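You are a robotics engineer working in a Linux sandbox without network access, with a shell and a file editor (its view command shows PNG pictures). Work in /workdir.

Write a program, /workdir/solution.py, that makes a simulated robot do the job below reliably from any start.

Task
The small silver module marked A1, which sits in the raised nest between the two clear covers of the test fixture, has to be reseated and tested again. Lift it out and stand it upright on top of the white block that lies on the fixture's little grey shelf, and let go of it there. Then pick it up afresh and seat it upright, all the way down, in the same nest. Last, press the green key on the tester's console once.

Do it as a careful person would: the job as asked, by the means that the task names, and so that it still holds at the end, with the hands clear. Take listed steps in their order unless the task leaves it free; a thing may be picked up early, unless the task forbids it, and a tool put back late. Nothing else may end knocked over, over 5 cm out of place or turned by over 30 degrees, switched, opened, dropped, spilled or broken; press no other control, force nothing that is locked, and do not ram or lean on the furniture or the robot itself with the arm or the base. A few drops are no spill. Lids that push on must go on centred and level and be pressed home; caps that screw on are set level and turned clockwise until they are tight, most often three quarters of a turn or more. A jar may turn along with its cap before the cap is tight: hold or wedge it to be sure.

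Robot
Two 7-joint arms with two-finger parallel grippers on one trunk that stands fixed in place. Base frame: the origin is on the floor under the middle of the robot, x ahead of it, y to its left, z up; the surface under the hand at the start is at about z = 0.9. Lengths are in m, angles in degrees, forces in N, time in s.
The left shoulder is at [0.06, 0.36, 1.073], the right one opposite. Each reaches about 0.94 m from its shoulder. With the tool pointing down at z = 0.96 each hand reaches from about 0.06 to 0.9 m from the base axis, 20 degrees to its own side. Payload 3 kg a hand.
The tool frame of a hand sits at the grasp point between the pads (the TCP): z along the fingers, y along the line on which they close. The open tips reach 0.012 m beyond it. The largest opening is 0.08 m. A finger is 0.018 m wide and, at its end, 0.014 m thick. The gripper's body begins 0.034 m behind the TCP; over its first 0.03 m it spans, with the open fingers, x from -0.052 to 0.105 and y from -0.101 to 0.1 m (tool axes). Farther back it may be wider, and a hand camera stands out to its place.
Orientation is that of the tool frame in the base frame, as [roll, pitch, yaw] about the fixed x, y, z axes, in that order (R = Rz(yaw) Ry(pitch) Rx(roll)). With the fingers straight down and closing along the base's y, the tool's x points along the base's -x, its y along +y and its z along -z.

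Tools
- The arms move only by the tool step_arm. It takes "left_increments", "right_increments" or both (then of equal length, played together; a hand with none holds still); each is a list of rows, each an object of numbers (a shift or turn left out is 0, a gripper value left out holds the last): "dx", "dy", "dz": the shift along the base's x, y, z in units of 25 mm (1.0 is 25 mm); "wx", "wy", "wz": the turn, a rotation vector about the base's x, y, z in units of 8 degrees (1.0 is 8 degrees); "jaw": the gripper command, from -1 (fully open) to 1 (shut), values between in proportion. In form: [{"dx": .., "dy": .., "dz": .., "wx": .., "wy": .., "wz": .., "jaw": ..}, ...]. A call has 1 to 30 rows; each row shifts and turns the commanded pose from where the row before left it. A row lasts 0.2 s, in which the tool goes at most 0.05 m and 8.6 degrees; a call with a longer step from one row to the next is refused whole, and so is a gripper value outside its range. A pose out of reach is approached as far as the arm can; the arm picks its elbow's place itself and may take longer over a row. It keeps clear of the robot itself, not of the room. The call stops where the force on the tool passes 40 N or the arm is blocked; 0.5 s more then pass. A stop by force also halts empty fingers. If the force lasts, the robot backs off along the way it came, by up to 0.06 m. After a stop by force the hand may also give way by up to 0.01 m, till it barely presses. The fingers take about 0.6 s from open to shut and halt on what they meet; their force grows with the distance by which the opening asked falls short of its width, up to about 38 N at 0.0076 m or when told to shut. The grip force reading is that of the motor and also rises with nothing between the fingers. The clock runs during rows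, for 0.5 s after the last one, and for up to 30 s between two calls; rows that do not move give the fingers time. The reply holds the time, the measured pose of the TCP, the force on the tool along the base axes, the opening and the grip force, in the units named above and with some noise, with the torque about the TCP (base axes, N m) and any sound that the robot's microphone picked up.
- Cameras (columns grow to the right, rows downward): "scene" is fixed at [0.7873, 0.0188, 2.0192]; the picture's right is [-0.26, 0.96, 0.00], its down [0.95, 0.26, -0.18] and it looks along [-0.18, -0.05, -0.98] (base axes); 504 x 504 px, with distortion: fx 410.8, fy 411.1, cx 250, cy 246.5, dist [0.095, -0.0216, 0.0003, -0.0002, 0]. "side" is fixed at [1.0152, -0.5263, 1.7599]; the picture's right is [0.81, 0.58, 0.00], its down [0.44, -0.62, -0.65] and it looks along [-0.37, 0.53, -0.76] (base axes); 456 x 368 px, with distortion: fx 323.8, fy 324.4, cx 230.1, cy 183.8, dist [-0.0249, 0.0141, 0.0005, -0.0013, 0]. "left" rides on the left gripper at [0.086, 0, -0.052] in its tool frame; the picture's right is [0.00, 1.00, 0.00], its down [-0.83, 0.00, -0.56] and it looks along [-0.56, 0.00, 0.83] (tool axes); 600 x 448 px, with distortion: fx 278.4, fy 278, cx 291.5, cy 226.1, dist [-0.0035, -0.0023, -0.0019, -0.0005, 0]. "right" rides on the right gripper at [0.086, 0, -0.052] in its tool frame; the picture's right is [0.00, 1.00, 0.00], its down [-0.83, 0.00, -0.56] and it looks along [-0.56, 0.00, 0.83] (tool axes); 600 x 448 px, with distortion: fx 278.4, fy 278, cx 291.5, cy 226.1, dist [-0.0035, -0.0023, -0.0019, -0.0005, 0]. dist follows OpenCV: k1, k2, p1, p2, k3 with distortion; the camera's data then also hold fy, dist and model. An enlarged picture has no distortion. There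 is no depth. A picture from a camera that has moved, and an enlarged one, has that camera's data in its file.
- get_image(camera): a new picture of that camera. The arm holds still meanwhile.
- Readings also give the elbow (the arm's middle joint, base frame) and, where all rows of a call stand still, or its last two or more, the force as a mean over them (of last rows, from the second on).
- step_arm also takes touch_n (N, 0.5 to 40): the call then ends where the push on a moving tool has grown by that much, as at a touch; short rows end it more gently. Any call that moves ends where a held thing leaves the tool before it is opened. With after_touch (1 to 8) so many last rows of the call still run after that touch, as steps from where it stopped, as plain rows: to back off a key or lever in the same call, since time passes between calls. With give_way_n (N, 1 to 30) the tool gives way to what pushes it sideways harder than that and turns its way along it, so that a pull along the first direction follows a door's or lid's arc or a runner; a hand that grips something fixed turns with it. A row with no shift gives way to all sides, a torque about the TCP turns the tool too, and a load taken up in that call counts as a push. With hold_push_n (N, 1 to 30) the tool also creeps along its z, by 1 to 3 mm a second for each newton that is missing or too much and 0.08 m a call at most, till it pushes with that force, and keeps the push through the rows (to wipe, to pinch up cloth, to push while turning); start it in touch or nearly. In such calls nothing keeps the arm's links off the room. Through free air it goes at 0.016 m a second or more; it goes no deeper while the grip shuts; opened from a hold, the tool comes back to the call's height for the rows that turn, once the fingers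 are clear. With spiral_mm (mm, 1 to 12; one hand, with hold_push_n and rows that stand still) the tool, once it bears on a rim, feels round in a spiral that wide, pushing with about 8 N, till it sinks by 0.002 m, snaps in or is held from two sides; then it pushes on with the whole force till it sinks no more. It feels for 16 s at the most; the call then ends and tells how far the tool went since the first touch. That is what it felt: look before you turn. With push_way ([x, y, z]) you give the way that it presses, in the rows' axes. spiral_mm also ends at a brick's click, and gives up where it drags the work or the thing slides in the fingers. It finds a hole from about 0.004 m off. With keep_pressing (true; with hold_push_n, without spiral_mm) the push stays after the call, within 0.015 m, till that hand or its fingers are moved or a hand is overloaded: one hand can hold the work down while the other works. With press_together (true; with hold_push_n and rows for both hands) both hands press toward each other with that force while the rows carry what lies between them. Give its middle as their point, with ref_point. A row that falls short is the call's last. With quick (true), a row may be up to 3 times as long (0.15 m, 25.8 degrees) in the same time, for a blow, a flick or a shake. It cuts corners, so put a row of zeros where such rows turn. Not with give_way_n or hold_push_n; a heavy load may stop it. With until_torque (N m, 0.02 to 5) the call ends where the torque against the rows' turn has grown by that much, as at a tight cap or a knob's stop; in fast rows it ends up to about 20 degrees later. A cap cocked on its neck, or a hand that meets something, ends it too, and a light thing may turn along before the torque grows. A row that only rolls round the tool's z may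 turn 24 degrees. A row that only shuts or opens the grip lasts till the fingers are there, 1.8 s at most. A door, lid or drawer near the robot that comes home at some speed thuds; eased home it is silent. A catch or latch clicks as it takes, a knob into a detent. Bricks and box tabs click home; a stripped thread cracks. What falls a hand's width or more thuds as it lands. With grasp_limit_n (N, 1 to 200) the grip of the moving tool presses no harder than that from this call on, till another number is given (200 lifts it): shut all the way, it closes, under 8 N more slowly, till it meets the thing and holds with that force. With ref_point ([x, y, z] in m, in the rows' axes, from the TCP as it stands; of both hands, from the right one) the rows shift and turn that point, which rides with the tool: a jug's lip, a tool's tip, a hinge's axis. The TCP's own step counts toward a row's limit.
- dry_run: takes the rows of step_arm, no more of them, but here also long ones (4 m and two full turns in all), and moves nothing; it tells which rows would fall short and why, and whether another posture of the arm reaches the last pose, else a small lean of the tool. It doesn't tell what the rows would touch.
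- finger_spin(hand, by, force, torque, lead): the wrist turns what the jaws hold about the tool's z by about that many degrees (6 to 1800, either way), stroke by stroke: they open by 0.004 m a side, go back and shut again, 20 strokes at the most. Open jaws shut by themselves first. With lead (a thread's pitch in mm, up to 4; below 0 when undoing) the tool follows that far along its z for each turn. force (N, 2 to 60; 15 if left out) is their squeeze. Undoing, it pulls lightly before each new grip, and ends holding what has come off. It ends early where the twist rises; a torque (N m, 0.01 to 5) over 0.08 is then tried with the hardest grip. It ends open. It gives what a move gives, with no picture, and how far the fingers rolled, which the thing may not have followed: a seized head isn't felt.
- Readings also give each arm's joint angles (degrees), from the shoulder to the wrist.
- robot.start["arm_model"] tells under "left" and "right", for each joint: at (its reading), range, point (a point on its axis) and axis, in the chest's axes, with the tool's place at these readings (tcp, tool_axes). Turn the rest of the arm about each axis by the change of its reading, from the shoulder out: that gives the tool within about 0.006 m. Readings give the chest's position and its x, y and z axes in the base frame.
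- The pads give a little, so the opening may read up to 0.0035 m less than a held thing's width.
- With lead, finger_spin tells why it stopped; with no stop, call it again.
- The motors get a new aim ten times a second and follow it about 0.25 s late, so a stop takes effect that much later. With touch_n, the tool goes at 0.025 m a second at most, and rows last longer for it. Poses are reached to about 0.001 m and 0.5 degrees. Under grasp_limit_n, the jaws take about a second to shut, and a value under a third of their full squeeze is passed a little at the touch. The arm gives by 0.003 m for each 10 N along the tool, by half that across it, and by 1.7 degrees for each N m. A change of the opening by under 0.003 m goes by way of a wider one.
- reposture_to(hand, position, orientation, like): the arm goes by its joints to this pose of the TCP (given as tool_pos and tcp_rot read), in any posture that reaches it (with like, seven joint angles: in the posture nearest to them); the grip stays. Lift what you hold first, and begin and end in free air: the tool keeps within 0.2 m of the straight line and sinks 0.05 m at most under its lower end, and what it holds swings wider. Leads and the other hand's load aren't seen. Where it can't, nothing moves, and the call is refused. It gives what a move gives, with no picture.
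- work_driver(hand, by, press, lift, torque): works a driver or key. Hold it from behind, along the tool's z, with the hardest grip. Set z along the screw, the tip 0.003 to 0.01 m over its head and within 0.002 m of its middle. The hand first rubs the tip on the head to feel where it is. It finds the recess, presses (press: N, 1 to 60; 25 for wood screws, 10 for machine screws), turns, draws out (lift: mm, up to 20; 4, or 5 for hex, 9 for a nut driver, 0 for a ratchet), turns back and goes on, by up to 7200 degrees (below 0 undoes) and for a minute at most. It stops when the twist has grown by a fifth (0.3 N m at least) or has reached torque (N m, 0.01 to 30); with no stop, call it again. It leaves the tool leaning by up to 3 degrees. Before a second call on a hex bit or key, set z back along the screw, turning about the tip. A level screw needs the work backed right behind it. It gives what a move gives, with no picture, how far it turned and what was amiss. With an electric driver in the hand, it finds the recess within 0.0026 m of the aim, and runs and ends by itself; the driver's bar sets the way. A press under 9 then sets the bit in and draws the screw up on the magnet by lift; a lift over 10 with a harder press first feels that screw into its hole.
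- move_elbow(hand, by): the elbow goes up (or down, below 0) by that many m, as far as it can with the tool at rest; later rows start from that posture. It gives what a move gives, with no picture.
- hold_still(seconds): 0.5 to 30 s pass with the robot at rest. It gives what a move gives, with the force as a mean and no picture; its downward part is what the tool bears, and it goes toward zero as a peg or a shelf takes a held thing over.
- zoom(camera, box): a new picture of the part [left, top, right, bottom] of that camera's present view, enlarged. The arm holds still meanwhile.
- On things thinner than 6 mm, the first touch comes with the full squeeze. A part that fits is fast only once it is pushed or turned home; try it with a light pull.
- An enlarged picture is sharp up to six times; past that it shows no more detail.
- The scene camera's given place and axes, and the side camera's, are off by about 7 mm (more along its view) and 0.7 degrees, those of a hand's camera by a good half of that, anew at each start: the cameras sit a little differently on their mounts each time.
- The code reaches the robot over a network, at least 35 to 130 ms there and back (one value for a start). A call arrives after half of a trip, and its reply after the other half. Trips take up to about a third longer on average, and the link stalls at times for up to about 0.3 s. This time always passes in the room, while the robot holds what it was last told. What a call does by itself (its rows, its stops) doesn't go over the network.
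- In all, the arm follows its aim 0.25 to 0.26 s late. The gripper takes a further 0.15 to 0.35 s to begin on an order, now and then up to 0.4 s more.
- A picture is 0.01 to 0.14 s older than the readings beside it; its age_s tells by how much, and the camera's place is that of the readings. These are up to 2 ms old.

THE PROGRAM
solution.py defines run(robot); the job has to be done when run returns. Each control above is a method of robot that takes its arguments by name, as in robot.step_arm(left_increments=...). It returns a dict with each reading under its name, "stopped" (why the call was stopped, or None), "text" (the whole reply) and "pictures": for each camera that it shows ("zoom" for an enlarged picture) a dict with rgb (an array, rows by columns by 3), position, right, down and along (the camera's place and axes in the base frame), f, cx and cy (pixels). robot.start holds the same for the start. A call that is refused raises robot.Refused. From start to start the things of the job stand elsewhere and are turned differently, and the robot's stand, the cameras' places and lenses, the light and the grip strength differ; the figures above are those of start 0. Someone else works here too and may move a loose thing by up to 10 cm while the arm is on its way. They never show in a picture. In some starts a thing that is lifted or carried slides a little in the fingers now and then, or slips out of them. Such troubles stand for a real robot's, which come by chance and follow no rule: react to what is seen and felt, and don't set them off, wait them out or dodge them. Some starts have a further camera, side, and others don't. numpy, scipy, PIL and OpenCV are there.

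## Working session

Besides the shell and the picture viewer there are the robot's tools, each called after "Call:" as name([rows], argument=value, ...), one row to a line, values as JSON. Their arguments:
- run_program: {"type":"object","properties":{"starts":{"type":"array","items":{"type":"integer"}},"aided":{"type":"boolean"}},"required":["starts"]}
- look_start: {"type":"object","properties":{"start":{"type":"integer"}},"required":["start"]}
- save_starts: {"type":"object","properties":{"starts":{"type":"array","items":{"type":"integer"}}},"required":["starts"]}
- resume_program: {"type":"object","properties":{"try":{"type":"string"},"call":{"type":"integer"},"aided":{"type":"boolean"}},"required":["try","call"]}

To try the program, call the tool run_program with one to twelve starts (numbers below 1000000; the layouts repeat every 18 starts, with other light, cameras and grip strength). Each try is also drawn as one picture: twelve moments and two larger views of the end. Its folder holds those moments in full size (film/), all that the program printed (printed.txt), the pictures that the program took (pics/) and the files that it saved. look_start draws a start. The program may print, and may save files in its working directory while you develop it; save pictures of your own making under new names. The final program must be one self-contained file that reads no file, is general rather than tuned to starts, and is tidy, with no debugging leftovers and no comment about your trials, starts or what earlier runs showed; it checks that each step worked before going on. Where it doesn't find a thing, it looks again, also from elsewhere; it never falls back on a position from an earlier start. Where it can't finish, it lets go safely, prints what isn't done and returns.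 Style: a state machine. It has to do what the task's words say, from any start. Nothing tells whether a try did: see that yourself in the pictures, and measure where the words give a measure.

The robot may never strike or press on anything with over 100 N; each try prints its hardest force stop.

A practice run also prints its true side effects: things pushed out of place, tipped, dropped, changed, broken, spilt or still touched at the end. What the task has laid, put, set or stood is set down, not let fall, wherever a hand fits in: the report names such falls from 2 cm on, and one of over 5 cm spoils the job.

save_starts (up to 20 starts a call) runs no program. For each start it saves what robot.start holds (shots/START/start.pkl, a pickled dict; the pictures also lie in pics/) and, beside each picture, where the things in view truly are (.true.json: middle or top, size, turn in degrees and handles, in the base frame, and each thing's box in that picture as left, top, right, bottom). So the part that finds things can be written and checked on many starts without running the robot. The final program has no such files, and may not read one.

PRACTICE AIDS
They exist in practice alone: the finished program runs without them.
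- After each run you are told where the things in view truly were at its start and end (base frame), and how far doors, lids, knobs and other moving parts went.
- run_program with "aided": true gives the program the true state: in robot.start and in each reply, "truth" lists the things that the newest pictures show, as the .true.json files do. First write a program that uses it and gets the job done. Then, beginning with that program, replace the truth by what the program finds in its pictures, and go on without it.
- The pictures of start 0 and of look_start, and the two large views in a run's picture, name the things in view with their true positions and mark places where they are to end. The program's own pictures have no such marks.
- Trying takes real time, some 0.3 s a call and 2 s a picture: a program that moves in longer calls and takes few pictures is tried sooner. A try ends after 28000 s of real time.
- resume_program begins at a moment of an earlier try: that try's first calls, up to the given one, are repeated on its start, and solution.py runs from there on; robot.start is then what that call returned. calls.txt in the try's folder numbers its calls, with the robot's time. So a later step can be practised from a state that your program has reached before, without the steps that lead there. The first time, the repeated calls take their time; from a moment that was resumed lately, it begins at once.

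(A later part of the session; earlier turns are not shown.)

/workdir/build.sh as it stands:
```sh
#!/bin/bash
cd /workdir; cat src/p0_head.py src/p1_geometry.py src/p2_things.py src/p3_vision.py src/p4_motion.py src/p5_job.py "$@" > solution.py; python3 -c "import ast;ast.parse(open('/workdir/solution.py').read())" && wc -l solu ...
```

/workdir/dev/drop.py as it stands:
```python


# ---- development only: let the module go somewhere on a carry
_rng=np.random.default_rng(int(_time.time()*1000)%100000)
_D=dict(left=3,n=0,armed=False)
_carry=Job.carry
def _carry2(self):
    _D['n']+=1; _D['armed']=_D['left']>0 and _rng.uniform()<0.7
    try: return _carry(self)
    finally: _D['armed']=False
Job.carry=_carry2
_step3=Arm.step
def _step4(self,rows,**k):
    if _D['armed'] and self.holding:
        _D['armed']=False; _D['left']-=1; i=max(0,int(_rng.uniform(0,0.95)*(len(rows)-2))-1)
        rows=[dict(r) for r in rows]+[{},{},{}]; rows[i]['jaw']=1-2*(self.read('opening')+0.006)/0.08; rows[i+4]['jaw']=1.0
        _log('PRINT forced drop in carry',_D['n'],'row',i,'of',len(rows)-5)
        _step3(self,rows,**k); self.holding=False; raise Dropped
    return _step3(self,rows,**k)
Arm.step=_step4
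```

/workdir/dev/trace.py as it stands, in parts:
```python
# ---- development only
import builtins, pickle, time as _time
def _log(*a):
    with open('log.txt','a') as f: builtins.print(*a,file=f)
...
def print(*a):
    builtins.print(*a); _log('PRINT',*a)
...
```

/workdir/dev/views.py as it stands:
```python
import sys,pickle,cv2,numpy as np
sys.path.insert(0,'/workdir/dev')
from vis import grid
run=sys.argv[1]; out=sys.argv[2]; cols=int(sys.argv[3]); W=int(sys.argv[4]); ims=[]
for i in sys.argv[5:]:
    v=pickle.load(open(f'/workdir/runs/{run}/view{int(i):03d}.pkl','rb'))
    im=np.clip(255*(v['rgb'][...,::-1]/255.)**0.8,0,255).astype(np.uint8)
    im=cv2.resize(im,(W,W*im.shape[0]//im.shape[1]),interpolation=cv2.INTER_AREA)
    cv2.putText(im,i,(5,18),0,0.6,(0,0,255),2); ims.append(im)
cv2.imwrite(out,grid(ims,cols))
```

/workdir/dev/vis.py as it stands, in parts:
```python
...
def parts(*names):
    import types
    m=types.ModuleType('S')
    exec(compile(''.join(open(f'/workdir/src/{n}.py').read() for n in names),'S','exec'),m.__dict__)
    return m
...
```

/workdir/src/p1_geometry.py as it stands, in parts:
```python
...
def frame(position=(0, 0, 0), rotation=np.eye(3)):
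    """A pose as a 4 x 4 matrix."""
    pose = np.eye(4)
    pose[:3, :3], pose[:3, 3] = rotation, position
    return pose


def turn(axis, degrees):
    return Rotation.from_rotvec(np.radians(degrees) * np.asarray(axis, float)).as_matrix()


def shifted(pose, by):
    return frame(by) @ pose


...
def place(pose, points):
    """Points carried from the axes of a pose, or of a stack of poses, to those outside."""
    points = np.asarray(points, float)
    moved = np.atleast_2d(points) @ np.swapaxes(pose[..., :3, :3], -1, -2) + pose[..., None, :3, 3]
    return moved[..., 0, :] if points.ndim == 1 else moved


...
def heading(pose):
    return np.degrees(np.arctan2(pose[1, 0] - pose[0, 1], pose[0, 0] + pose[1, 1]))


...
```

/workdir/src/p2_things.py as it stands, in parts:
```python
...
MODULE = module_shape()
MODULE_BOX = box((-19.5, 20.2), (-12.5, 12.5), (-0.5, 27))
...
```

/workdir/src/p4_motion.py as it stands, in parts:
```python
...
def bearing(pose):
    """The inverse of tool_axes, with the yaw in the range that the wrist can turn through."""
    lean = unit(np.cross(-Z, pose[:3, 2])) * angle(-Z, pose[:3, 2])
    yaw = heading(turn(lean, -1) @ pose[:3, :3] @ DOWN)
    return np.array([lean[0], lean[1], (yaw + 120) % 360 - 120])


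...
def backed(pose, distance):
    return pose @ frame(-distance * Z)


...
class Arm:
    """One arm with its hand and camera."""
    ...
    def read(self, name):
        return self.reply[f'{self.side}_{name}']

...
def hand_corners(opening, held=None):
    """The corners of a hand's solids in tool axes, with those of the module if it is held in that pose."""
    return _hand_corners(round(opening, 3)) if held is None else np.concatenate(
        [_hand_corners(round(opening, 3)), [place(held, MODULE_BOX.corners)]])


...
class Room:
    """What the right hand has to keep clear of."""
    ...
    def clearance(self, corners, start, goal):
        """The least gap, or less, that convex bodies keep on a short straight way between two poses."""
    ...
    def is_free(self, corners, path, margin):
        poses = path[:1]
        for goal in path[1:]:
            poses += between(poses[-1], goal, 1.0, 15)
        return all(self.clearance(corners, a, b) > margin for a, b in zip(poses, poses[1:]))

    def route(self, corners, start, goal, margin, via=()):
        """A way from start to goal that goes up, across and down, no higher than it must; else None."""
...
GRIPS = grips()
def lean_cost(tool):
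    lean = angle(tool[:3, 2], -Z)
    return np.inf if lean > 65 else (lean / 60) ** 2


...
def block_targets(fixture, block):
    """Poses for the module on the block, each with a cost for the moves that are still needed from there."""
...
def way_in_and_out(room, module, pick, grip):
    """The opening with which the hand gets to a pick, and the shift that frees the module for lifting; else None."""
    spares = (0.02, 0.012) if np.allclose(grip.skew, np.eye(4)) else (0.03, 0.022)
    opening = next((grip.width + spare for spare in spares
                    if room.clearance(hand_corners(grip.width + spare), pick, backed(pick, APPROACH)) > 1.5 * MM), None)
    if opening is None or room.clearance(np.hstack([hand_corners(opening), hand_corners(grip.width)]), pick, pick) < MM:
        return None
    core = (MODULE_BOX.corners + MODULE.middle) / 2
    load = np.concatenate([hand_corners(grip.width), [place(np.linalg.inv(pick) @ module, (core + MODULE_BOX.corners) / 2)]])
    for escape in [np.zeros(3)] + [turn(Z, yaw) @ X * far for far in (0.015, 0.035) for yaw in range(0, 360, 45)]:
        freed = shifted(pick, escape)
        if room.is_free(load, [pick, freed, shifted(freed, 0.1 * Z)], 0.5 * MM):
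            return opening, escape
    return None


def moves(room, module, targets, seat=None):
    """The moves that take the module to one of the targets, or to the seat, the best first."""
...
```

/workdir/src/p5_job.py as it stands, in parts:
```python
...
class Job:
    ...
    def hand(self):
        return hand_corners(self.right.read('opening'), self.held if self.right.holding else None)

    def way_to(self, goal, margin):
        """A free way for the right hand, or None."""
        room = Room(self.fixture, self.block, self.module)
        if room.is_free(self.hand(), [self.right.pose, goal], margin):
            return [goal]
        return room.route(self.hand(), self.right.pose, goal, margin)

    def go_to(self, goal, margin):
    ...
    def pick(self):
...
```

```bash
cd /workdir; for s in 0 17 11 1; do echo "-- $s"; grep -E "PRINT|^< search|^< plan|^< inspect" runs/015_start$s/log.txt | grep -v "slipped\|Not done" | tail -n +2 | cut -c1-130; done
```

```text
-- 0
PRINT forced drop in carry 1 row 11 of 16
< search FIND_BLOCK 18s [ 793.6 -318.1  959.1][-89.6  -7.   -2.8]
PRINT The hand cannot get at the module where it lies.
< plan GIVE_UP 9s cost 3.16 pick [ -0. -17. 179.] open 0.045 esc [0. 0. 0.] put [ -0. -17. 179.] target [ 648.8 -178.9  972.3][ 0.
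-- 17
PRINT forced drop in carry 1 row 6 of 15
< search FIND_BLOCK 16s [ 702.9 -289.6  903.6][0.1 0.3 0.8]
< plan PICK 3s cost 3.95 pick [-0. 13.  1.] open 0.045 esc [0. 0. 0.] put [-0. 13.  0.] target [ 644.6 -151.2  973.6][0.  0.  0.2]
PRINT forced drop in carry 2 row 3 of 9
< search FIND_BLOCK 17s [ 674.7 -222.4  903.3][0.  0.6 0.6]
< plan PICK 2s cost 4.94 pick [ 13.   1. 110.] open 0.07 esc [0. 0. 0.] put [13.  0. 90.] target [ 644.5 -151.1  973.5][0.  0.  0.
PRINT The hand cannot get at the module where it lies.
< plan GIVE_UP 4s cost 4.94 pick [ 13.   1. 110.] open 0.07 esc [0. 0. 0.] put [13.  0. 90.] target [ 644.5 -151.1  973.5][0.  0. 
-- 11
< inspect PLAN 2s [ 698.6 -180.   974.2][ 0.   0.  -0.4]
< plan PICK 2s cost 0.16 pick [ -0. -17. 180.] open 0.045 esc [0. 0. 0.] put [ -0. -17. 180.] target [ 897.5 -329.2  947.4][ 0.   
PRINT forced drop in carry 2 row 11 of 16
< search FIND_BLOCK 19s [ 793.6 -307.8  926.4][-124.8   -0.5   78.7]
< plan PICK 2s cost 6.43 pick [ -4. -21. -11.] open 0.052000000000000005 esc [0. 0. 0.] put [ 13.  -0. -90.] target [ 698.4 -192.6
PRINT forced drop in carry 3 row 4 of 15
< search FIND_BLOCK 39s [ 745.6 -279.2  930. ][179.8   0.3  21.5]
< plan PICK 3s cost 8.60 pick [ -2.  -1. 111.] open 0.052000000000000005 esc [0. 0. 0.] put [-2.  0. 90.] target [ 698.4 -179.1  9
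< inspect PLAN 3s [ 699.1 -179.1 1000.6][179.7   0.4  -0.7]
< plan PICK 2s cost 7.12 pick [43. -0. 89.] open 0.06 esc [0. 0. 0.] put [-47.   0.  90.] target [ 698.4 -165.8  984.6][90.   0.  
PRINT forced drop in carry 5 row 1 of 15
PRINT The module is not to be found.
< search GIVE_UP 16s None
-- 1
< inspect PLAN 2s [ 648.9 -180.2  974. ][ 0.   0.  -0.4]
< plan PICK 1s cost 0.16 pick [ -0. -17. 180.] open 0.045 esc [0. 0. 0.] put [ -0. -17. 179.] target [ 847.4 -329.3  947.3][ 0.   
PRINT forced drop in carry 2 row 13 of 16
< search FIND_BLOCK 17s [ 838.7 -323.7  963.9][-86.1   7.2 -60.6]
< plan PICK 6s cost 6.86 pick [  6.  -1. 119.] open 0.047 esc [0. 0. 0.] put [ -0.  -2. 179.] target [ 648.5 -192.7  985.5][-90.  
PRINT forced drop in carry 3 row 4 of 16
< search FIND_BLOCK 31s [ 726.5 -341.9  930. ][-179.8    0.5  -38.4]
< plan PICK 3s cost 8.33 pick [-17. -22. 142.] open 0.045 esc [0. 0. 0.] put [-62.   1. -91.] target [ 649.4 -166.   993. ][90.8 9
PRINT forced drop in carry 4 row 23 of 38
< search FIND_BLOCK 21s [ 625.1 -383.4  926.8][-179.7   61.5  135. ]
PRINT The hand cannot get at the module where it lies.
< plan GIVE_UP 19s cost 8.33 pick [-17. -22. 142.] open 0.045 esc [0. 0. 0.] put [-62.   1. -91.] target [ 649.4 -166.   993. ][90
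```

```bash
cd /workdir && echo 17; tail -22 runs/015_start17/log.txt | head -16 | cut -c1-110; echo 11; sed -n '/carry 5/,$p' runs/015_start11/log.txt | cut -c1-110 | awk '/picture/{printf "%s ", $2; next}{print}' | head -14; for s in 0 11 1; do tail -32 runs/015_start$s/calls.txt | awk '{print $4}' | uniq -c | tr '\n' ' '; echo; done
cat > dev/t12.py <<'EOF'
import sys; sys.path.insert(0,'/workdir/dev')
from vis import *
import itertools,time
from scipy.spatial.transform import Rotation as R
S=parts('p0_head','p1_geometry','p2_things','p3_vision','p4_motion')
fx=S.frame([.8479,-.3291,.9475]); bl=S.frame([.649,-.179,.9724],S.turn(S.Z,90))
for p,e in (([793.6,-318.1,959.1],[-89.6,-7,-2.8]),([625.1,-383.4,926.8],[-179.7,61.5,135.])):
    m=S.frame(np.array(p)/1000,R.from_euler('xyz',e,degrees=True).as_matrix()); t=time.time()
    for mv in itertools.islice(S.moves(S.Room(fx,bl),m,S.block_targets(fx,bl)),4):
        print(round(mv.cost,2),np.round(S.bearing(mv.pick)),mv.opening,mv.escape,np.round(mv.pick[:3,3]*1000),np.round(S.bearing(mv.target@np.linalg.inv(mv.grip.held))))
    print(time.time()-t)
EOF
python3 dev/t12.py
```

```text
17
   step right 15  [ 645.7 -153.2 1085. ] [  0. -17. 180.] F [-0.4, -0.3, 0.2] op 0.0798  
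   picture 20
   search [ 644.8 -151.1  973. ][ 0.3  0.  92.2] 0.97
< find_block PLAN 11s [ 644.8 -151.1  973. ][ 0.   0.  92.2]
> plan t 119.5
< plan PICK 2s cost 4.94 pick [ 13.   1. 110.] open 0.07 esc [0. 0. 0.] put [13.  0. 90.] target [ 644.5 -151.
> pick t 119.5
   step right 13  [ 675.8 -236.9  974.4] [ 13.   1. 111.] F [0.5, 0.7, -1.3] op 0.0798  
   step right 5  [ 675.7 -236.8  974.4] [ 13.   1. 111.] F [0.4, -0.7, 0.0] op 0.0696  
   picture 21
   module [ 687.8 -147.5  903.5][-1.3 -0.2 15.2] 0.74
< pick PLAN 7s 
> plan t 128.7
PRINT The hand cannot get at the module where it lies.
< plan GIVE_UP 4s cost 4.94 pick [ 13.   1. 110.] open 0.07 esc [0. 0. 0.] put [13.  0. 90.] target [ 644.5 -1
> give_up t 128.7
11
PRINT forced drop in carry 5 row 1 of 15
   step right 20  [ 697.9 -169.7 1026.7] [-47.   0.  90.] F [-0.3, 0.2, -0.4] op 0.0001  
PRINT The module slipped out of the fingers.
> search t 215.6
   step right 5  [ 698.1 -169.9 1066.6] [-47.   0.  90.] F [0.2, 0.6, -0.2] op 0.0001  
   step right 5  [ 698.1 -170.  1066.6] [-47.   0.  90.] F [0.0, 0.0, -0.3] op 0.0802  
   step right 29  [ 668.4  -18.2 1057.9] [-25. -16. -94.] F [0.1, 0.0, 0.0] op 0.0802  
42 43 44 45 46 47 48 49 PRINT The module is not to be found.
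< search GIVE_UP 16s None
> give_up t 227.8
< give_up WITHDRAW 0s 
> withdraw t 227.8
   step right 17  [ 522.7 -218.1 1247. ] [-0. -0.  0.] F [0.2, -0.2, 1.6] op 0.0802  
   step left 4  [ 549.9  359.9 1250.3] [ 0. -0.  0.] F [-0.2, 0.6, 0.0] op 0.0799  
      1 step_arm       1 zoom       1 dry_run       2 step_arm       1 zoom      10 step_arm       1 dry_run       1 step_arm       3 zoom       1 dry_run       1 step_arm       1 zoom       1 dry_run       1 step_arm       1 zoom       1 dry_run       1 step_arm       1 zoom       2 step_arm 
      1 step_arm       2 zoom       1 dry_run       4 step_arm       1 zoom       1 dry_run       2 step_arm       1 zoom       7 step_arm       1 dry_run       1 step_arm       8 zoom       2 step_arm 
      1 step_arm       1 zoom       1 dry_run       2 step_arm       1 zoom       7 step_arm       1 dry_run       2 step_arm       5 zoom       1 dry_run       1 step_arm       1 zoom       1 dry_run       1 step_arm       1 zoom       1 dry_run       1 step_arm       1 zoom       2 step_arm 
11.036542415618896
23.08551573753357
```

```bash
cd /workdir && cat > dev/t14.py <<'EOF'
import sys; sys.path.insert(0,'/workdir/dev')
from vis import *
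import itertools,time,collections
from scipy.spatial.transform import Rotation as R
S=parts('p0_head','p1_geometry','p2_things','p3_vision','p4_motion')
fx=S.frame([.8479,-.3291,.9475]); bl=S.frame([.649,-.179,.9724],S.turn(S.Z,90)); room=S.Room(fx,bl)
def worst(corners,a,b):
    best=None
    for j,sol in enumerate(room.solids):
        r=S.Room.__new__(S.Room); r.ways=room.ways; r.corners=room.corners[j:j+1]
        for i in range(len(corners)):
            c=r.clearance(corners[i:i+1],a,b)
            if best is None or c<best[0]: best=(round(c*1000,1),'part',i,'solid',j)
    return best
m=S.frame(np.array([793.6,-318.1,959.1])/1000,R.from_euler('xyz',[-89.6,-7,-2.8],degrees=True).as_matrix())
opts=sorted([(g.cost+S.lean_cost(m@np.linalg.inv(g.held)@g.skew),k) for k,g in enumerate(S.GRIPS)])[:6]
for c,k in opts:
    g=S.GRIPS[k]; pick=m@np.linalg.inv(g.held)@g.skew
    core=(S.MODULE_BOX.corners+S.MODULE.middle)/2
    load=np.array([S.place(np.linalg.inv(pick)@m,(core+S.MODULE_BOX.corners)/2)])
    print(round(c,2),g.width,np.round(S.bearing(pick)),worst(S.hand_corners(g.width+.012),pick,S.backed(pick,.05)),worst(load,pick,S.shifted(pick,[0,0,.1])))
EOF
python3 dev/t14.py; python3 dev/views.py 015_start0 tmp/v.png 2 480 $(grep -B1 -E "^   module" runs/015_start0/log.txt | grep picture | tail -2 | awk '{print $2}')
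```

```text
0.81 0.027 [  1.   6. 177.] (np.float64(113.4), 'part', 8, 'solid', 24) (np.float64(-1.7), 'part', 0, 'solid', 6)
0.81 0.027 [ 1.  6. -3.] (np.float64(113.4), 'part', 8, 'solid', 24) (np.float64(-1.7), 'part', 0, 'solid', 6)
0.81 0.04 [-2. -7. 87.] (np.float64(-6.7), 'part', 0, 'solid', 5) (np.float64(-0.1), 'part', 0, 'solid', 6)
0.81 0.04 [ -2.  -7. -93.] (np.float64(-6.7), 'part', 2, 'solid', 5) (np.float64(-0.1), 'part', 0, 'solid', 6)
0.82 0.027 [ -0.  -9. 177.] (np.float64(91.2), 'part', 8, 'solid', 24) (np.float64(-0.3), 'part', 0, 'solid', 6)
0.82 0.027 [-0. -9. -3.] (np.float64(91.2), 'part', 8, 'solid', 24) (np.float64(-0.3), 'part', 0, 'solid', 6)
```

```bash
cd /workdir && python3 - <<'EOF'
def sub(a,b,new):
    global s
    i=s.index(a); j=s.index(b,i); s=s[:i]+new+s[j:]
def rep(a,b):
    global s
    assert a in s,a
    s=s.replace(a,b)
p='src/p4_motion.py'; s=open(p).read()
sub("    core = (MODULE_BOX.corners","    for escape in","""    core = place(module, 0.75 * MODULE_BOX.corners + 0.25 * MODULE.middle) + 0.01 * Z  # clear of what it rests on
    load = np.concatenate([hand_corners(grip.width), [place(np.linalg.inv(pick), core)]])
""")
open(p,'w').write(s)
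p='src/p5_job.py'; s=open(p).read()
rep("""        room = Room(self.fixture, self.block, self.module)
        if room.is_free(self.hand(), [self.right.pose, goal], margin):
            return [goal]
        return room.route(self.hand(), self.right.pose, goal, margin)
""","""        room, start = Room(self.fixture, self.block, self.module), self.right.pose
        if room.is_free(self.hand(), [start, goal], margin):
            return [goal]
        return room.route(self.hand(), start, goal, margin) or room.route(self.hand(), start, goal, margin / 5)
""")
open(p,'w').write(s)
EOF
python3 dev/t12.py | head -12
cat > dev/t15.py <<'EOF'
import os; os.environ['OMP_NUM_THREADS']='1'; os.environ['OPENBLAS_NUM_THREADS']='1'
import sys; sys.path.insert(0,'/workdir/dev')
from vis import *
import itertools,time,multiprocessing as mp
S=parts('p0_head','p1_geometry','p2_things','p3_vision','p4_motion')
fx=S.frame([.8479,-.3291,.9475]); bl=S.frame([.649,-.179,.9724],S.turn(S.Z,90)); room=S.Room(fx,bl)
RESTS=dict(up=np.eye(3),l=S.turn(S.X,90),r=S.turn(S.X,-90),down=S.turn(S.X,180),a=S.turn(S.Y,90),b=S.turn(S.Y,-90))
def one(k):
    rng=np.random.default_rng(k)
    while True:
        name=rng.choice(list(RESTS),p=[.35,.2,.2,.11,.07,.07]); A=S.turn(S.Z,rng.uniform(0,360))@RESTS[name]
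        c=S.MODULE_BOX.corners@A.T; foot=np.array([*c.mean(0)[:2],c[:,2].min()])
        xy=np.array([rng.uniform(-.26,-.09),rng.uniform(-.09,.11)])
        m=fx@S.frame(np.array([*xy,-.0444])-foot,A)
        if room.clearance(np.array([S.MODULE_BOX.corners]),m,m)>0: break
    t=time.time(); mv=next(S.moves(room,m,S.block_targets(fx,bl)),None)
    return name,np.round(xy*1000),round(S.heading(S.frame(rotation=A@RESTS[name].T))),mv and round(mv.cost,1),round(time.time()-t)
if __name__=='__main__':
    with mp.Pool(2) as p: r=p.map(one,range(120))
    print(sum(x[3] is None for x in r),'of',len(r),'max time',max(x[4] for x in r))
    for x in sorted((x for x in r if x[3] is None),key=lambda x:x[1][1]): print(*x)
EOF
time python3 dev/t15.py
```

```text
6.02 [-0. -9. -3.] 0.047 [0. 0. 0.] [ 793. -305.  967.] [ 0. -2.  0.]
6.02 [ -0.  -9. 177.] 0.047 [0. 0. 0.] [ 793. -305.  967.] [  0.  -2. 180.]
6.06 [  1.   6. 177.] 0.047 [0. 0. 0.] [ 795. -305.  967.] [  0.  13. 180.]
6.06 [ 1.  6. -3.] 0.047 [0. 0. 0.] [ 795. -305.  967.] [ 0. 13.  0.]
0.6566586494445801
6.6 [ 40.  40. -25.] 0.055 [0. 0. 0.] [ 642. -401.  931.] [  0. -62.   0.]
6.92 [  8.   8. -45.] 0.045 [0. 0. 0.] [ 636. -394.  932.] [-17.  -0. -90.]
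6.92 [  8.   8. 135.] 0.045 [0. 0. 0.] [ 636. -394.  932.] [-17.  -0.  90.]
6.94 [ 40.  40. -25.] 0.055 [0. 0. 0.] [ 642. -401.  931.] [-31. -54. -30.]
0.5549287796020508
9 of 120 max time 7
a [-157.   66.] 103 None 4
b [-239.   75.] -84 None 7
up [-101.   99.] 165 None 2
up [-97. 100.] -44 None 2
l [-173.  104.] -157 None 3
down [-167.  105.] -60 None 3
b [-223.  106.] -52 None 4
r [-172.  106.] 156 None 4
l [-214.  107.] 109 None 3
real	1m12.802s
user	1m40.070s
sys	0m0.722s
```

```bash
cd /workdir && sed -i 's/_D=dict(left=3/_D=dict(left=4/; s/_rng.uniform()<0.7/_rng.uniform()<0.75/' dev/drop.py && sed -i "s/^import builtins, pickle, time as _time/import builtins, pickle, warnings, time as _time\nwarnings.filterwarnings('ignore','Gimbal')/" dev/trace.py && cat >> dev/trace.py <<'EOF'
_reaches=Arm.reaches
def _reaches2(self,path):
    r=_reaches(self,path)
    if not r: _log('   unreachable',np.round(path[-1][:3,3]*1000),np.round(bearing(path[-1])))
    return r
Arm.reaches=_reaches2
EOF
./build.sh dev/trace.py dev/drop.py
```

```text
1276 solution.py
```

Call:
run_program(starts=[0,5,17,11,7,1])

```text
start 0: the program ran to its end; ended at 318 s after 188 calls; force stops 0; side effects: none; picture: runs/016_start0/film.png
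truly, at the start (base frame, m): small silver module middle [0.848, -0.329, 0.96], turned 90.0 degrees; white setting block middle [0.649, -0.179, 0.964], turned 90.0 degrees; green test key middle [0.792, 0.315, 0.963], slid to -0.0 (shut 0.0, open 0.004); small silver module middle [0.647, 0.218, 0.918], turned 87.0 degrees; small silver module middle [0.647, 0.273, 0.918], turned 89.0 degrees
truly, at the end (base frame, m): small silver module middle [0.847, -0.33, 0.96], turned 90.0 degrees; white setting block middle [0.649, -0.179, 0.964], turned 90.0 degrees; green test key middle [0.792, 0.315, 0.963], slid to -0.0 (shut 0.0, open 0.004); small silver module middle [0.647, 0.383, 0.918], turned 93.0 degrees; small silver module middle [0.647, 0.328, 0.918], turned 91.0 degrees; small silver module middle [0.647, 0.273, 0.918], turned 89.0 degrees; small silver module middle [0.707, 0.328, 0.918], turned 92.0 degrees; black module tray middle [0.677, 0.3, 0.906], turned 90.0 degrees; small silver module middle [0.647, 0.218, 0.918], turned 87.0 degrees; green circuit board middle [0.648, 0.481, 0.91], turned 93.0 degrees; small silver module middle [0.707, 0.273, 0.918], turned 90.0 degrees; blue program key middle [0.792, 0.263, 0.963], slid to -0.0 (shut 0.0, open 0.004); small silver module middle [0.707, 0.218, 0.918], turned 88.0 degrees; yellow insulation key middle [0.792, 0.211, 0.963], slid to -0.0 (shut 0.0, open 0.004); green circuit board middle [0.648, 0.555, 0.91], turned 94.0 degrees; blue board tray middle [0.677, 0.555, 0.904], turned 90.0 degrees
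truly, parts that move: green test key slides from 0 (shut) to 4 (open) mm: -0 at the start, -0 to 4 on the way, -0 at the end; blue program key slides from 0 (shut) to 4 (open) mm: -0 at the start, -0 to -0 on the way, -0 at the end; yellow insulation key slides from 0 (shut) to 4 (open) mm: -0 at the start, -0 to -0 on the way, -0 at the end; insulation test cover turns from 0 (shut) to 100 (open) degrees: -0 at the start, -0 to -0 on the way, -0 at the end; programming cover turns from 0 (shut) to 100 (open) degrees: -0 at the start, -0 to -0 on the way, -0 at the end; test probe slides from 0 (shut) to 12 (open) mm: -0 at the start, -0 to -0 on the way, -0 at the end; right clamp bar turns from -3 (shut) to 90 (open) degrees: -1 at the start, -1 to -1 on the way, -1 at the end; right clamp lever turns from 0 (shut) to 59 (open) degrees: -0 at the start, -0 to -0 on the way, -0 at the end
The module slipped out of the fingers.
The module slipped out of the fingers.
The module slipped out of the fingers.
The module slipped out of the fingers.
The module is reseated and the green key pressed.

start 5: the program ran to its end; ended at 178 s after 98 calls; force stops 0; side effects: none; picture: runs/016_start5/film.png
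truly, at the start (base frame, m): small silver module middle [0.898, -0.329, 0.96], turned 90.0 degrees; white setting block middle [0.698, -0.171, 0.964], turned 3.0 degrees; green test key middle [0.842, 0.315, 0.963], slid to -0.0 (shut 0.0, open 0.004); right clamp lever middle [0.815, -0.08, 0.957], turned to -0.0 degrees (shut 0.0, open 59.0); right clamp bar middle [0.815, -0.104, 0.917], turned to -1.0 degrees (shut -3.0, open 90.0); small silver module middle [0.681, 0.273, 0.918], turned 89.0 degrees; small silver module middle [0.681, 0.328, 0.918], turned 91.0 degrees; small silver module middle [0.681, 0.218, 0.918], turned 87.0 degrees; small silver module middle [0.681, 0.383, 0.918], turned 93.0 degrees; insulation test cover middle [0.885, -0.226, 0.932], turned to -0.0 degrees (shut 0.0, open 100.0)
truly, at the end (base frame, m): small silver module middle [0.897, -0.329, 0.96], turned 90.0 degrees; white setting block middle [0.698, -0.171, 0.964], turned 3.0 degrees; green test key middle [0.842, 0.315, 0.963], slid to -0.0 (shut 0.0, open 0.004); small silver module middle [0.681, 0.383, 0.918], turned 93.0 degrees; small silver module middle [0.681, 0.328, 0.918], turned 91.0 degrees; small silver module middle [0.681, 0.273, 0.918], turned 89.0 degrees; green circuit board middle [0.682, 0.481, 0.91], turned 93.0 degrees; small silver module middle [0.741, 0.328, 0.918], turned 92.0 degrees; small silver module middle [0.681, 0.218, 0.918], turned 87.0 degrees; black module tray middle [0.711, 0.3, 0.906], turned 90.0 degrees; small silver module middle [0.741, 0.273, 0.918], turned 90.0 degrees; right clamp lever middle [0.815, -0.08, 0.957], turned to -0.0 degrees (shut 0.0, open 59.0); small silver module middle [0.741, 0.218, 0.918], turned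 88.0 degrees; green circuit board middle [0.682, 0.555, 0.91], turned 94.0 degrees; blue program key middle [0.842, 0.263, 0.963], slid to -0.0 (shut 0.0, open 0.004); right clamp bar middle [0.815, -0.104, 0.917], turned to -1.0 degrees (shut -3.0, open 90.0)
truly, parts that move: green test key slides from 0 (shut) to 4 (open) mm: -0 at the start, -0 to 4 on the way, -0 at the end; right clamp lever turns from 0 (shut) to 59 (open) degrees: -0 at the start, -0 to -0 on the way, -0 at the end; right clamp bar turns from -3 (shut) to 90 (open) degrees: -1 at the start, -1 to -1 on the way, -1 at the end; insulation test cover turns from 0 (shut) to 100 (open) degrees: -0 at the start, -0 to -0 on the way, -0 at the end; blue program key slides from 0 (shut) to 4 (open) mm: -0 at the start, -0 to -0 on the way, -0 at the end; programming cover turns from 0 (shut) to 100 (open) degrees: -0 at the start, -0 to -0 on the way, -0 at the end; test probe slides from 0 (shut) to 12 (open) mm: -0 at the start, -0 to -0 on the way, -0 at the end; left clamp bar turns from -3 (shut) to 90 (open) degrees: -1.7 at the start, -1.7 to -1.7 on the way, -1.7 at the end
The module slipped out of the fingers.
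The module is reseated and the green key pressed.

start 17: the program ran to its end; ended at 169 s after 118 calls; force stops 0; side effects: module tipped; module was dropped, not set down; small silver module was let fall 7 cm into its place; picture: runs/016_start17/film.png
truly, at the start (base frame, m): small silver module middle [0.848, -0.279, 0.96], turned 90.0 degrees; white setting block middle [0.645, -0.151, 0.964], turned 92.0 degrees; green test key middle [0.792, 0.365, 0.963], slid to -0.0 (shut 0.0, open 0.004); small silver module middle [0.655, 0.323, 0.918], turned 89.0 degrees; small silver module middle [0.655, 0.268, 0.918], turned 87.0 degrees; small silver module middle [0.655, 0.378, 0.918], turned 91.0 degrees; small silver module middle [0.655, 0.433, 0.918], turned 93.0 degrees; small silver module middle [0.715, 0.323, 0.918], turned 90.0 degrees; small silver module middle [0.715, 0.268, 0.918], turned 88.0 degrees; black module tray middle [0.685, 0.35, 0.906], turned 90.0 degrees; blue program key middle [0.792, 0.313, 0.963], slid to -0.0 (shut 0.0, open 0.004); yellow insulation key middle [0.792, 0.261, 0.963], slid to -0.0 (shut 0.0, open 0.004); small silver module middle [0.715, 0.378, 0.918], turned 92.0 degrees; white reset key middle [0.792, 0.209, 0.963], slid to -0.0 (shut 0.0, open 0.004); red emergency stop middle [0.797, 0.144, 0.986], slid to 0.0 (shut 0.0, open 0.008); test voltage dial middle [0.858, 0.286, 0.965], turned to 45.0 degrees (shut 0.0, open 90.0)
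truly, at the end (base frame, m): small silver module middle [0.599, -0.303, 0.919], turned -175.0 degrees; white setting block middle [0.645, -0.151, 0.964], turned 92.0 degrees; green test key middle [0.792, 0.365, 0.963], slid to -0.0 (shut 0.0, open 0.004); small silver module middle [0.655, 0.378, 0.918], turned 91.0 degrees; small silver module middle [0.655, 0.323, 0.918], turned 89.0 degrees; small silver module middle [0.655, 0.433, 0.918], turned 93.0 degrees; small silver module middle [0.655, 0.268, 0.918], turned 87.0 degrees; black module tray middle [0.685, 0.35, 0.906], turned 90.0 degrees; small silver module middle [0.715, 0.378, 0.918], turned 92.0 degrees; small silver module middle [0.715, 0.323, 0.918], turned 90.0 degrees; blue program key middle [0.792, 0.313, 0.963], slid to -0.0 (shut 0.0, open 0.004); small silver module middle [0.715, 0.268, 0.918], turned 88.0 degrees; yellow insulation key middle [0.792, 0.261, 0.963], slid to -0.0 (shut 0.0, open 0.004); green circuit board middle [0.656, 0.531, 0.91], turned 93.0 degrees; white reset key middle [0.792, 0.209, 0.963], slid to -0.0 (shut 0.0, open 0.004); main switch middle [0.858, 0.358, 0.965], turned to 90.0 degrees (shut 0.0, open 90.0)
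truly, parts that move: green test key slides from 0 (shut) to 4 (open) mm: -0 at the start, -0 to -0 on the way, -0 at the end; blue program key slides from 0 (shut) to 4 (open) mm: -0 at the start, -0 to -0 on the way, -0 at the end; yellow insulation key slides from 0 (shut) to 4 (open) mm: -0 at the start, -0 to -0 on the way, -0 at the end; white reset key slides from 0 (shut) to 4 (open) mm: -0 at the start, -0 to -0 on the way, -0 at the end; red emergency stop slides from 0 (shut) to 8 (open) mm: 0 at the start, 0 to 0 on the way, 0 at the end; test voltage dial turns from 0 (shut) to 90 (open) degrees: 45 at the start, 45 to 45 on the way, 45 at the end; main switch turns from 0 (shut) to 90 (open) degrees: 90 at the start, 90 to 90 on the way, 90 at the end; insulation test cover turns from 0 (shut) to 100 (open) degrees: -0 at the start, -0 to -0 on the way, -0 at the end
The module slipped out of the fingers.
The module slipped out of the fingers.
SEARCH was cut short: the arm fell short
SEARCH was cut short: the arm fell short
SEARCH was cut short: the arm fell short
SEARCH was cut short: the arm fell short
SEARCH was cut short: the arm fell short
SEARCH was cut short: the arm fell short
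SEARCH was cut short: the arm fell short
SEARCH was cut short: the arm fell short
SEARCH was cut short: the arm fell short
SEARCH was cut short: the arm fell short
SEARCH was cut short: the arm fell short
SEARCH was cut short: the arm fell short
SEARCH was cut short: the arm fell short
Not done: standing the module on the block, seating the module, pressing the green key.

start 11: the program ran to its end; ended at 341 s after 206 calls; force stops 0; side effects: none; picture: runs/016_start11/film.png
truly, at the start (base frame, m): small silver module middle [0.898, -0.329, 0.96], turned 90.0 degrees; white setting block middle [0.699, -0.179, 0.964], turned 90.0 degrees; green test key middle [0.842, 0.315, 0.963], slid to -0.0 (shut 0.0, open 0.004); small silver module middle [0.655, 0.244, 0.918], turned 89.0 degrees; small silver module middle [0.655, 0.299, 0.918], turned 91.0 degrees; small silver module middle [0.655, 0.189, 0.918], turned 87.0 degrees; small silver module middle [0.655, 0.354, 0.918], turned 93.0 degrees; black module tray middle [0.685, 0.271, 0.906], turned 90.0 degrees; small silver module middle [0.715, 0.244, 0.918], turned 90.0 degrees; small silver module middle [0.715, 0.299, 0.918], turned 92.0 degrees; small silver module middle [0.715, 0.189, 0.918], turned 88.0 degrees; right clamp lever middle [0.815, -0.08, 0.957], turned to -0.0 degrees (shut 0.0, open 59.0); green circuit board middle [0.656, 0.452, 0.91], turned 93.0 degrees
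truly, at the end (base frame, m): small silver module middle [0.897, -0.33, 0.96], turned 90.0 degrees; white setting block middle [0.699, -0.179, 0.964], turned 90.0 degrees; green test key middle [0.842, 0.315, 0.963], slid to -0.0 (shut 0.0, open 0.004); small silver module middle [0.655, 0.354, 0.918], turned 93.0 degrees; small silver module middle [0.655, 0.299, 0.918], turned 91.0 degrees; small silver module middle [0.655, 0.244, 0.918], turned 89.0 degrees; green circuit board middle [0.656, 0.452, 0.91], turned 93.0 degrees; small silver module middle [0.715, 0.299, 0.918], turned 92.0 degrees; black module tray middle [0.685, 0.271, 0.906], turned 90.0 degrees; small silver module middle [0.655, 0.189, 0.918], turned 87.0 degrees; small silver module middle [0.715, 0.244, 0.918], turned 90.0 degrees; green circuit board middle [0.656, 0.526, 0.91], turned 94.0 degrees; blue board tray middle [0.685, 0.526, 0.904], turned 90.0 degrees; small silver module middle [0.715, 0.189, 0.918], turned 88.0 degrees; green circuit board middle [0.714, 0.526, 0.91], turned 91.0 degrees; blue program key middle [0.842, 0.263, 0.963], slid to -0.0 (shut 0.0, open 0.004)
truly, parts that move: green test key slides from 0 (shut) to 4 (open) mm: -0 at the start, -0 to 4 on the way, -0 at the end; right clamp lever turns from 0 (shut) to 59 (open) degrees: -0 at the start, -0 to -0 on the way, -0 at the end; blue program key slides from 0 (shut) to 4 (open) mm: -0 at the start, -0 to -0 on the way, -0 at the end; insulation test cover turns from 0 (shut) to 100 (open) degrees: -0 at the start, -0 to -0 on the way, -0 at the end; programming cover turns from 0 (shut) to 100 (open) degrees: -0 at the start, -0 to -0 on the way, -0 at the end; test probe slides from 0 (shut) to 12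 (open) mm: -0 at the start, -0 to -0 on the way, -0 at the end; right clamp bar turns from -3 (shut) to 90 (open) degrees: -1 at the start, -1 to -1 on the way, -1 at the end; left clamp bar turns from -3 (shut) to 90 (open) degrees: -1.7 at the start, -1.7 to -1.7 on the way, -1.7 at the end
The module slipped out of the fingers.
The module slipped out of the fingers.
The module slipped out of the fingers.
The module slipped out of the fingers.
The module is reseated and the green key pressed.

start 7: the program ran to its end; ended at 183 s after 103 calls; force stops 0; side effects: module was dropped, not set down; small silver module was let fall 7 cm into its place; picture: runs/016_start7/film.png
truly, at the start (base frame, m): small silver module middle [0.848, -0.329, 0.96], turned 90.0 degrees; white setting block middle [0.65, -0.193, 0.964], turned 77.0 degrees; green test key middle [0.792, 0.315, 0.963], slid to -0.0 (shut 0.0, open 0.004); small silver module middle [0.605, 0.353, 0.918], turned 93.0 degrees; small silver module middle [0.605, 0.298, 0.918], turned 91.0 degrees; small silver module middle [0.605, 0.243, 0.918], turned 89.0 degrees; small silver module middle [0.665, 0.298, 0.918], turned 92.0 degrees; small silver module middle [0.665, 0.243, 0.918], turned 90.0 degrees; black module tray middle [0.635, 0.271, 0.906], turned 90.0 degrees; small silver module middle [0.605, 0.188, 0.918], turned 87.0 degrees; blue program key middle [0.792, 0.263, 0.963], slid to -0.0 (shut 0.0, open 0.004); green circuit board middle [0.606, 0.452, 0.91], turned 93.0 degrees; small silver module middle [0.665, 0.188, 0.918], turned 88.0 degrees; yellow insulation key middle [0.792, 0.211, 0.963], slid to -0.0 (shut 0.0, open 0.004); right clamp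 lever middle [0.765, -0.08, 0.957], turned to -0.0 degrees (shut 0.0, open 59.0); green circuit board middle [0.606, 0.526, 0.91], turned 94.0 degrees
truly, at the end (base frame, m): small silver module middle [0.743, -0.256, 0.916], turned 170.0 degrees; white setting block middle [0.65, -0.193, 0.964], turned 77.0 degrees; green test key middle [0.792, 0.315, 0.963], slid to -0.0 (shut 0.0, open 0.004); small silver module middle [0.605, 0.353, 0.918], turned 93.0 degrees; small silver module middle [0.605, 0.298, 0.918], turned 91.0 degrees; small silver module middle [0.605, 0.243, 0.918], turned 89.0 degrees; small silver module middle [0.665, 0.298, 0.918], turned 92.0 degrees; green circuit board middle [0.606, 0.452, 0.91], turned 93.0 degrees; black module tray middle [0.635, 0.271, 0.906], turned 90.0 degrees; small silver module middle [0.665, 0.243, 0.918], turned 90.0 degrees; small silver module middle [0.605, 0.188, 0.918], turned 87.0 degrees; green circuit board middle [0.606, 0.526, 0.91], turned 94.0 degrees; blue program key middle [0.792, 0.263, 0.963], slid to -0.0 (shut 0.0, open 0.004); right clamp lever middle [0.765, -0.08, 0.957], turned to -0.0 degrees (shut 0.0, open 59.0); small silver module middle [0.665, 0.188, 0.918], turned 88.0 degrees; blue board tray middle [0.635, 0.526, 0.904], turned 90.0 degrees
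truly, parts that move: green test key slides from 0 (shut) to 4 (open) mm: -0 at the start, -0 to -0 on the way, -0 at the end; blue program key slides from 0 (shut) to 4 (open) mm: -0 at the start, -0 to -0 on the way, -0 at the end; yellow insulation key slides from 0 (shut) to 4 (open) mm: -0 at the start, -0 to -0 on the way, -0 at the end; right clamp lever turns from 0 (shut) to 59 (open) degrees: -0 at the start, -0 to -0 on the way, -0 at the end; insulation test cover turns from 0 (shut) to 100 (open) degrees: -0 at the start, -0 to -0 on the way, -0 at the end; programming cover turns from 0 (shut) to 100 (open) degrees: -0 at the start, -0 to -0 on the way, -0 at the end; test probe slides from 0 (shut) to 12 (open) mm: -0 at the start, -0 to -0 on the way, -0 at the end; right clamp bar turns from -3 (shut) to 90 (open) degrees: -1 at the start, -1 to -1 on the way, -1 at the end
The module slipped out of the fingers.
The module slipped out of the fingers.
The module slipped out of the fingers.
The hand cannot get at the module where it lies.
Not done: standing the module on the block, seating the module, pressing the green key.

start 1: the program ran to its end; ended at 282 s after 158 calls; force stops 0; side effects: none; picture: runs/016_start1/film.png
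truly, at the start (base frame, m): small silver module middle [0.848, -0.329, 0.96], turned 90.0 degrees; white setting block middle [0.649, -0.179, 0.964], turned 90.0 degrees; green test key middle [0.792, 0.315, 0.963], slid to -0.0 (shut 0.0, open 0.004); small silver module middle [0.605, 0.362, 0.918], turned 93.0 degrees; small silver module middle [0.605, 0.307, 0.918], turned 91.0 degrees; small silver module middle [0.665, 0.307, 0.918], turned 92.0 degrees; small silver module middle [0.605, 0.252, 0.918], turned 89.0 degrees; blue program key middle [0.792, 0.263, 0.963], slid to -0.0 (shut 0.0, open 0.004); small silver module middle [0.665, 0.252, 0.918], turned 90.0 degrees; black module tray middle [0.635, 0.279, 0.906], turned 90.0 degrees; small silver module middle [0.605, 0.197, 0.918], turned 87.0 degrees; green circuit board middle [0.606, 0.46, 0.91], turned 93.0 degrees; yellow insulation key middle [0.792, 0.211, 0.963], slid to -0.0 (shut 0.0, open 0.004); small silver module middle [0.665, 0.197, 0.918], turned 88.0 degrees; main switch middle [0.858, 0.308, 0.965], turned to 90.0 degrees (shut 0.0, open 90.0); white reset key middle [0.792, 0.159, 0.963], slid to -0.0 (shut 0.0, open 0.004)
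truly, at the end (base frame, m): small silver module middle [0.847, -0.33, 0.96], turned 90.0 degrees; white setting block middle [0.649, -0.179, 0.964], turned 90.0 degrees; green test key middle [0.792, 0.315, 0.963], slid to -0.0 (shut 0.0, open 0.004); small silver module middle [0.605, 0.362, 0.918], turned 93.0 degrees; small silver module middle [0.605, 0.307, 0.918], turned 91.0 degrees; small silver module middle [0.605, 0.252, 0.918], turned 89.0 degrees; small silver module middle [0.665, 0.307, 0.918], turned 92.0 degrees; green circuit board middle [0.606, 0.46, 0.91], turned 93.0 degrees; black module tray middle [0.635, 0.279, 0.906], turned 90.0 degrees; small silver module middle [0.665, 0.252, 0.918], turned 90.0 degrees; small silver module middle [0.605, 0.197, 0.918], turned 87.0 degrees; blue program key middle [0.792, 0.263, 0.963], slid to -0.0 (shut 0.0, open 0.004); small silver module middle [0.665, 0.197, 0.918], turned 88.0 degrees; green circuit board middle [0.606, 0.534, 0.91], turned 94.0 degrees; blue board tray middle [0.635, 0.534, 0.904], turned 90.0 degrees; green circuit board middle [0.664, 0.534, 0.91], turned 91.0 degrees
truly, parts that move: green test key slides from 0 (shut) to 4 (open) mm: -0 at the start, -0 to 4 on the way, -0 at the end; blue program key slides from 0 (shut) to 4 (open) mm: -0 at the start, -0 to -0 on the way, -0 at the end; yellow insulation key slides from 0 (shut) to 4 (open) mm: -0 at the start, -0 to -0 on the way, -0 at the end; main switch turns from 0 (shut) to 90 (open) degrees: 90 at the start, 90 to 90 on the way, 90 at the end; white reset key slides from 0 (shut) to 4 (open) mm: -0 at the start, -0 to -0 on the way, -0 at the end; insulation test cover turns from 0 (shut) to 100 (open) degrees: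 -0 at the start, -0 to -0 on the way, -0 at the end; programming cover turns from 0 (shut) to 100 (open) degrees: -0 at the start, -0 to -0 on the way, -0 at the end; test probe slides from 0 (shut) to 12 (open) mm: -0 at the start, -0 to -0 on the way, -0 at the end
The module slipped out of the fingers.
The module slipped out of the fingers.
The module slipped out of the fingers.
The module is reseated and the green key pressed.
```

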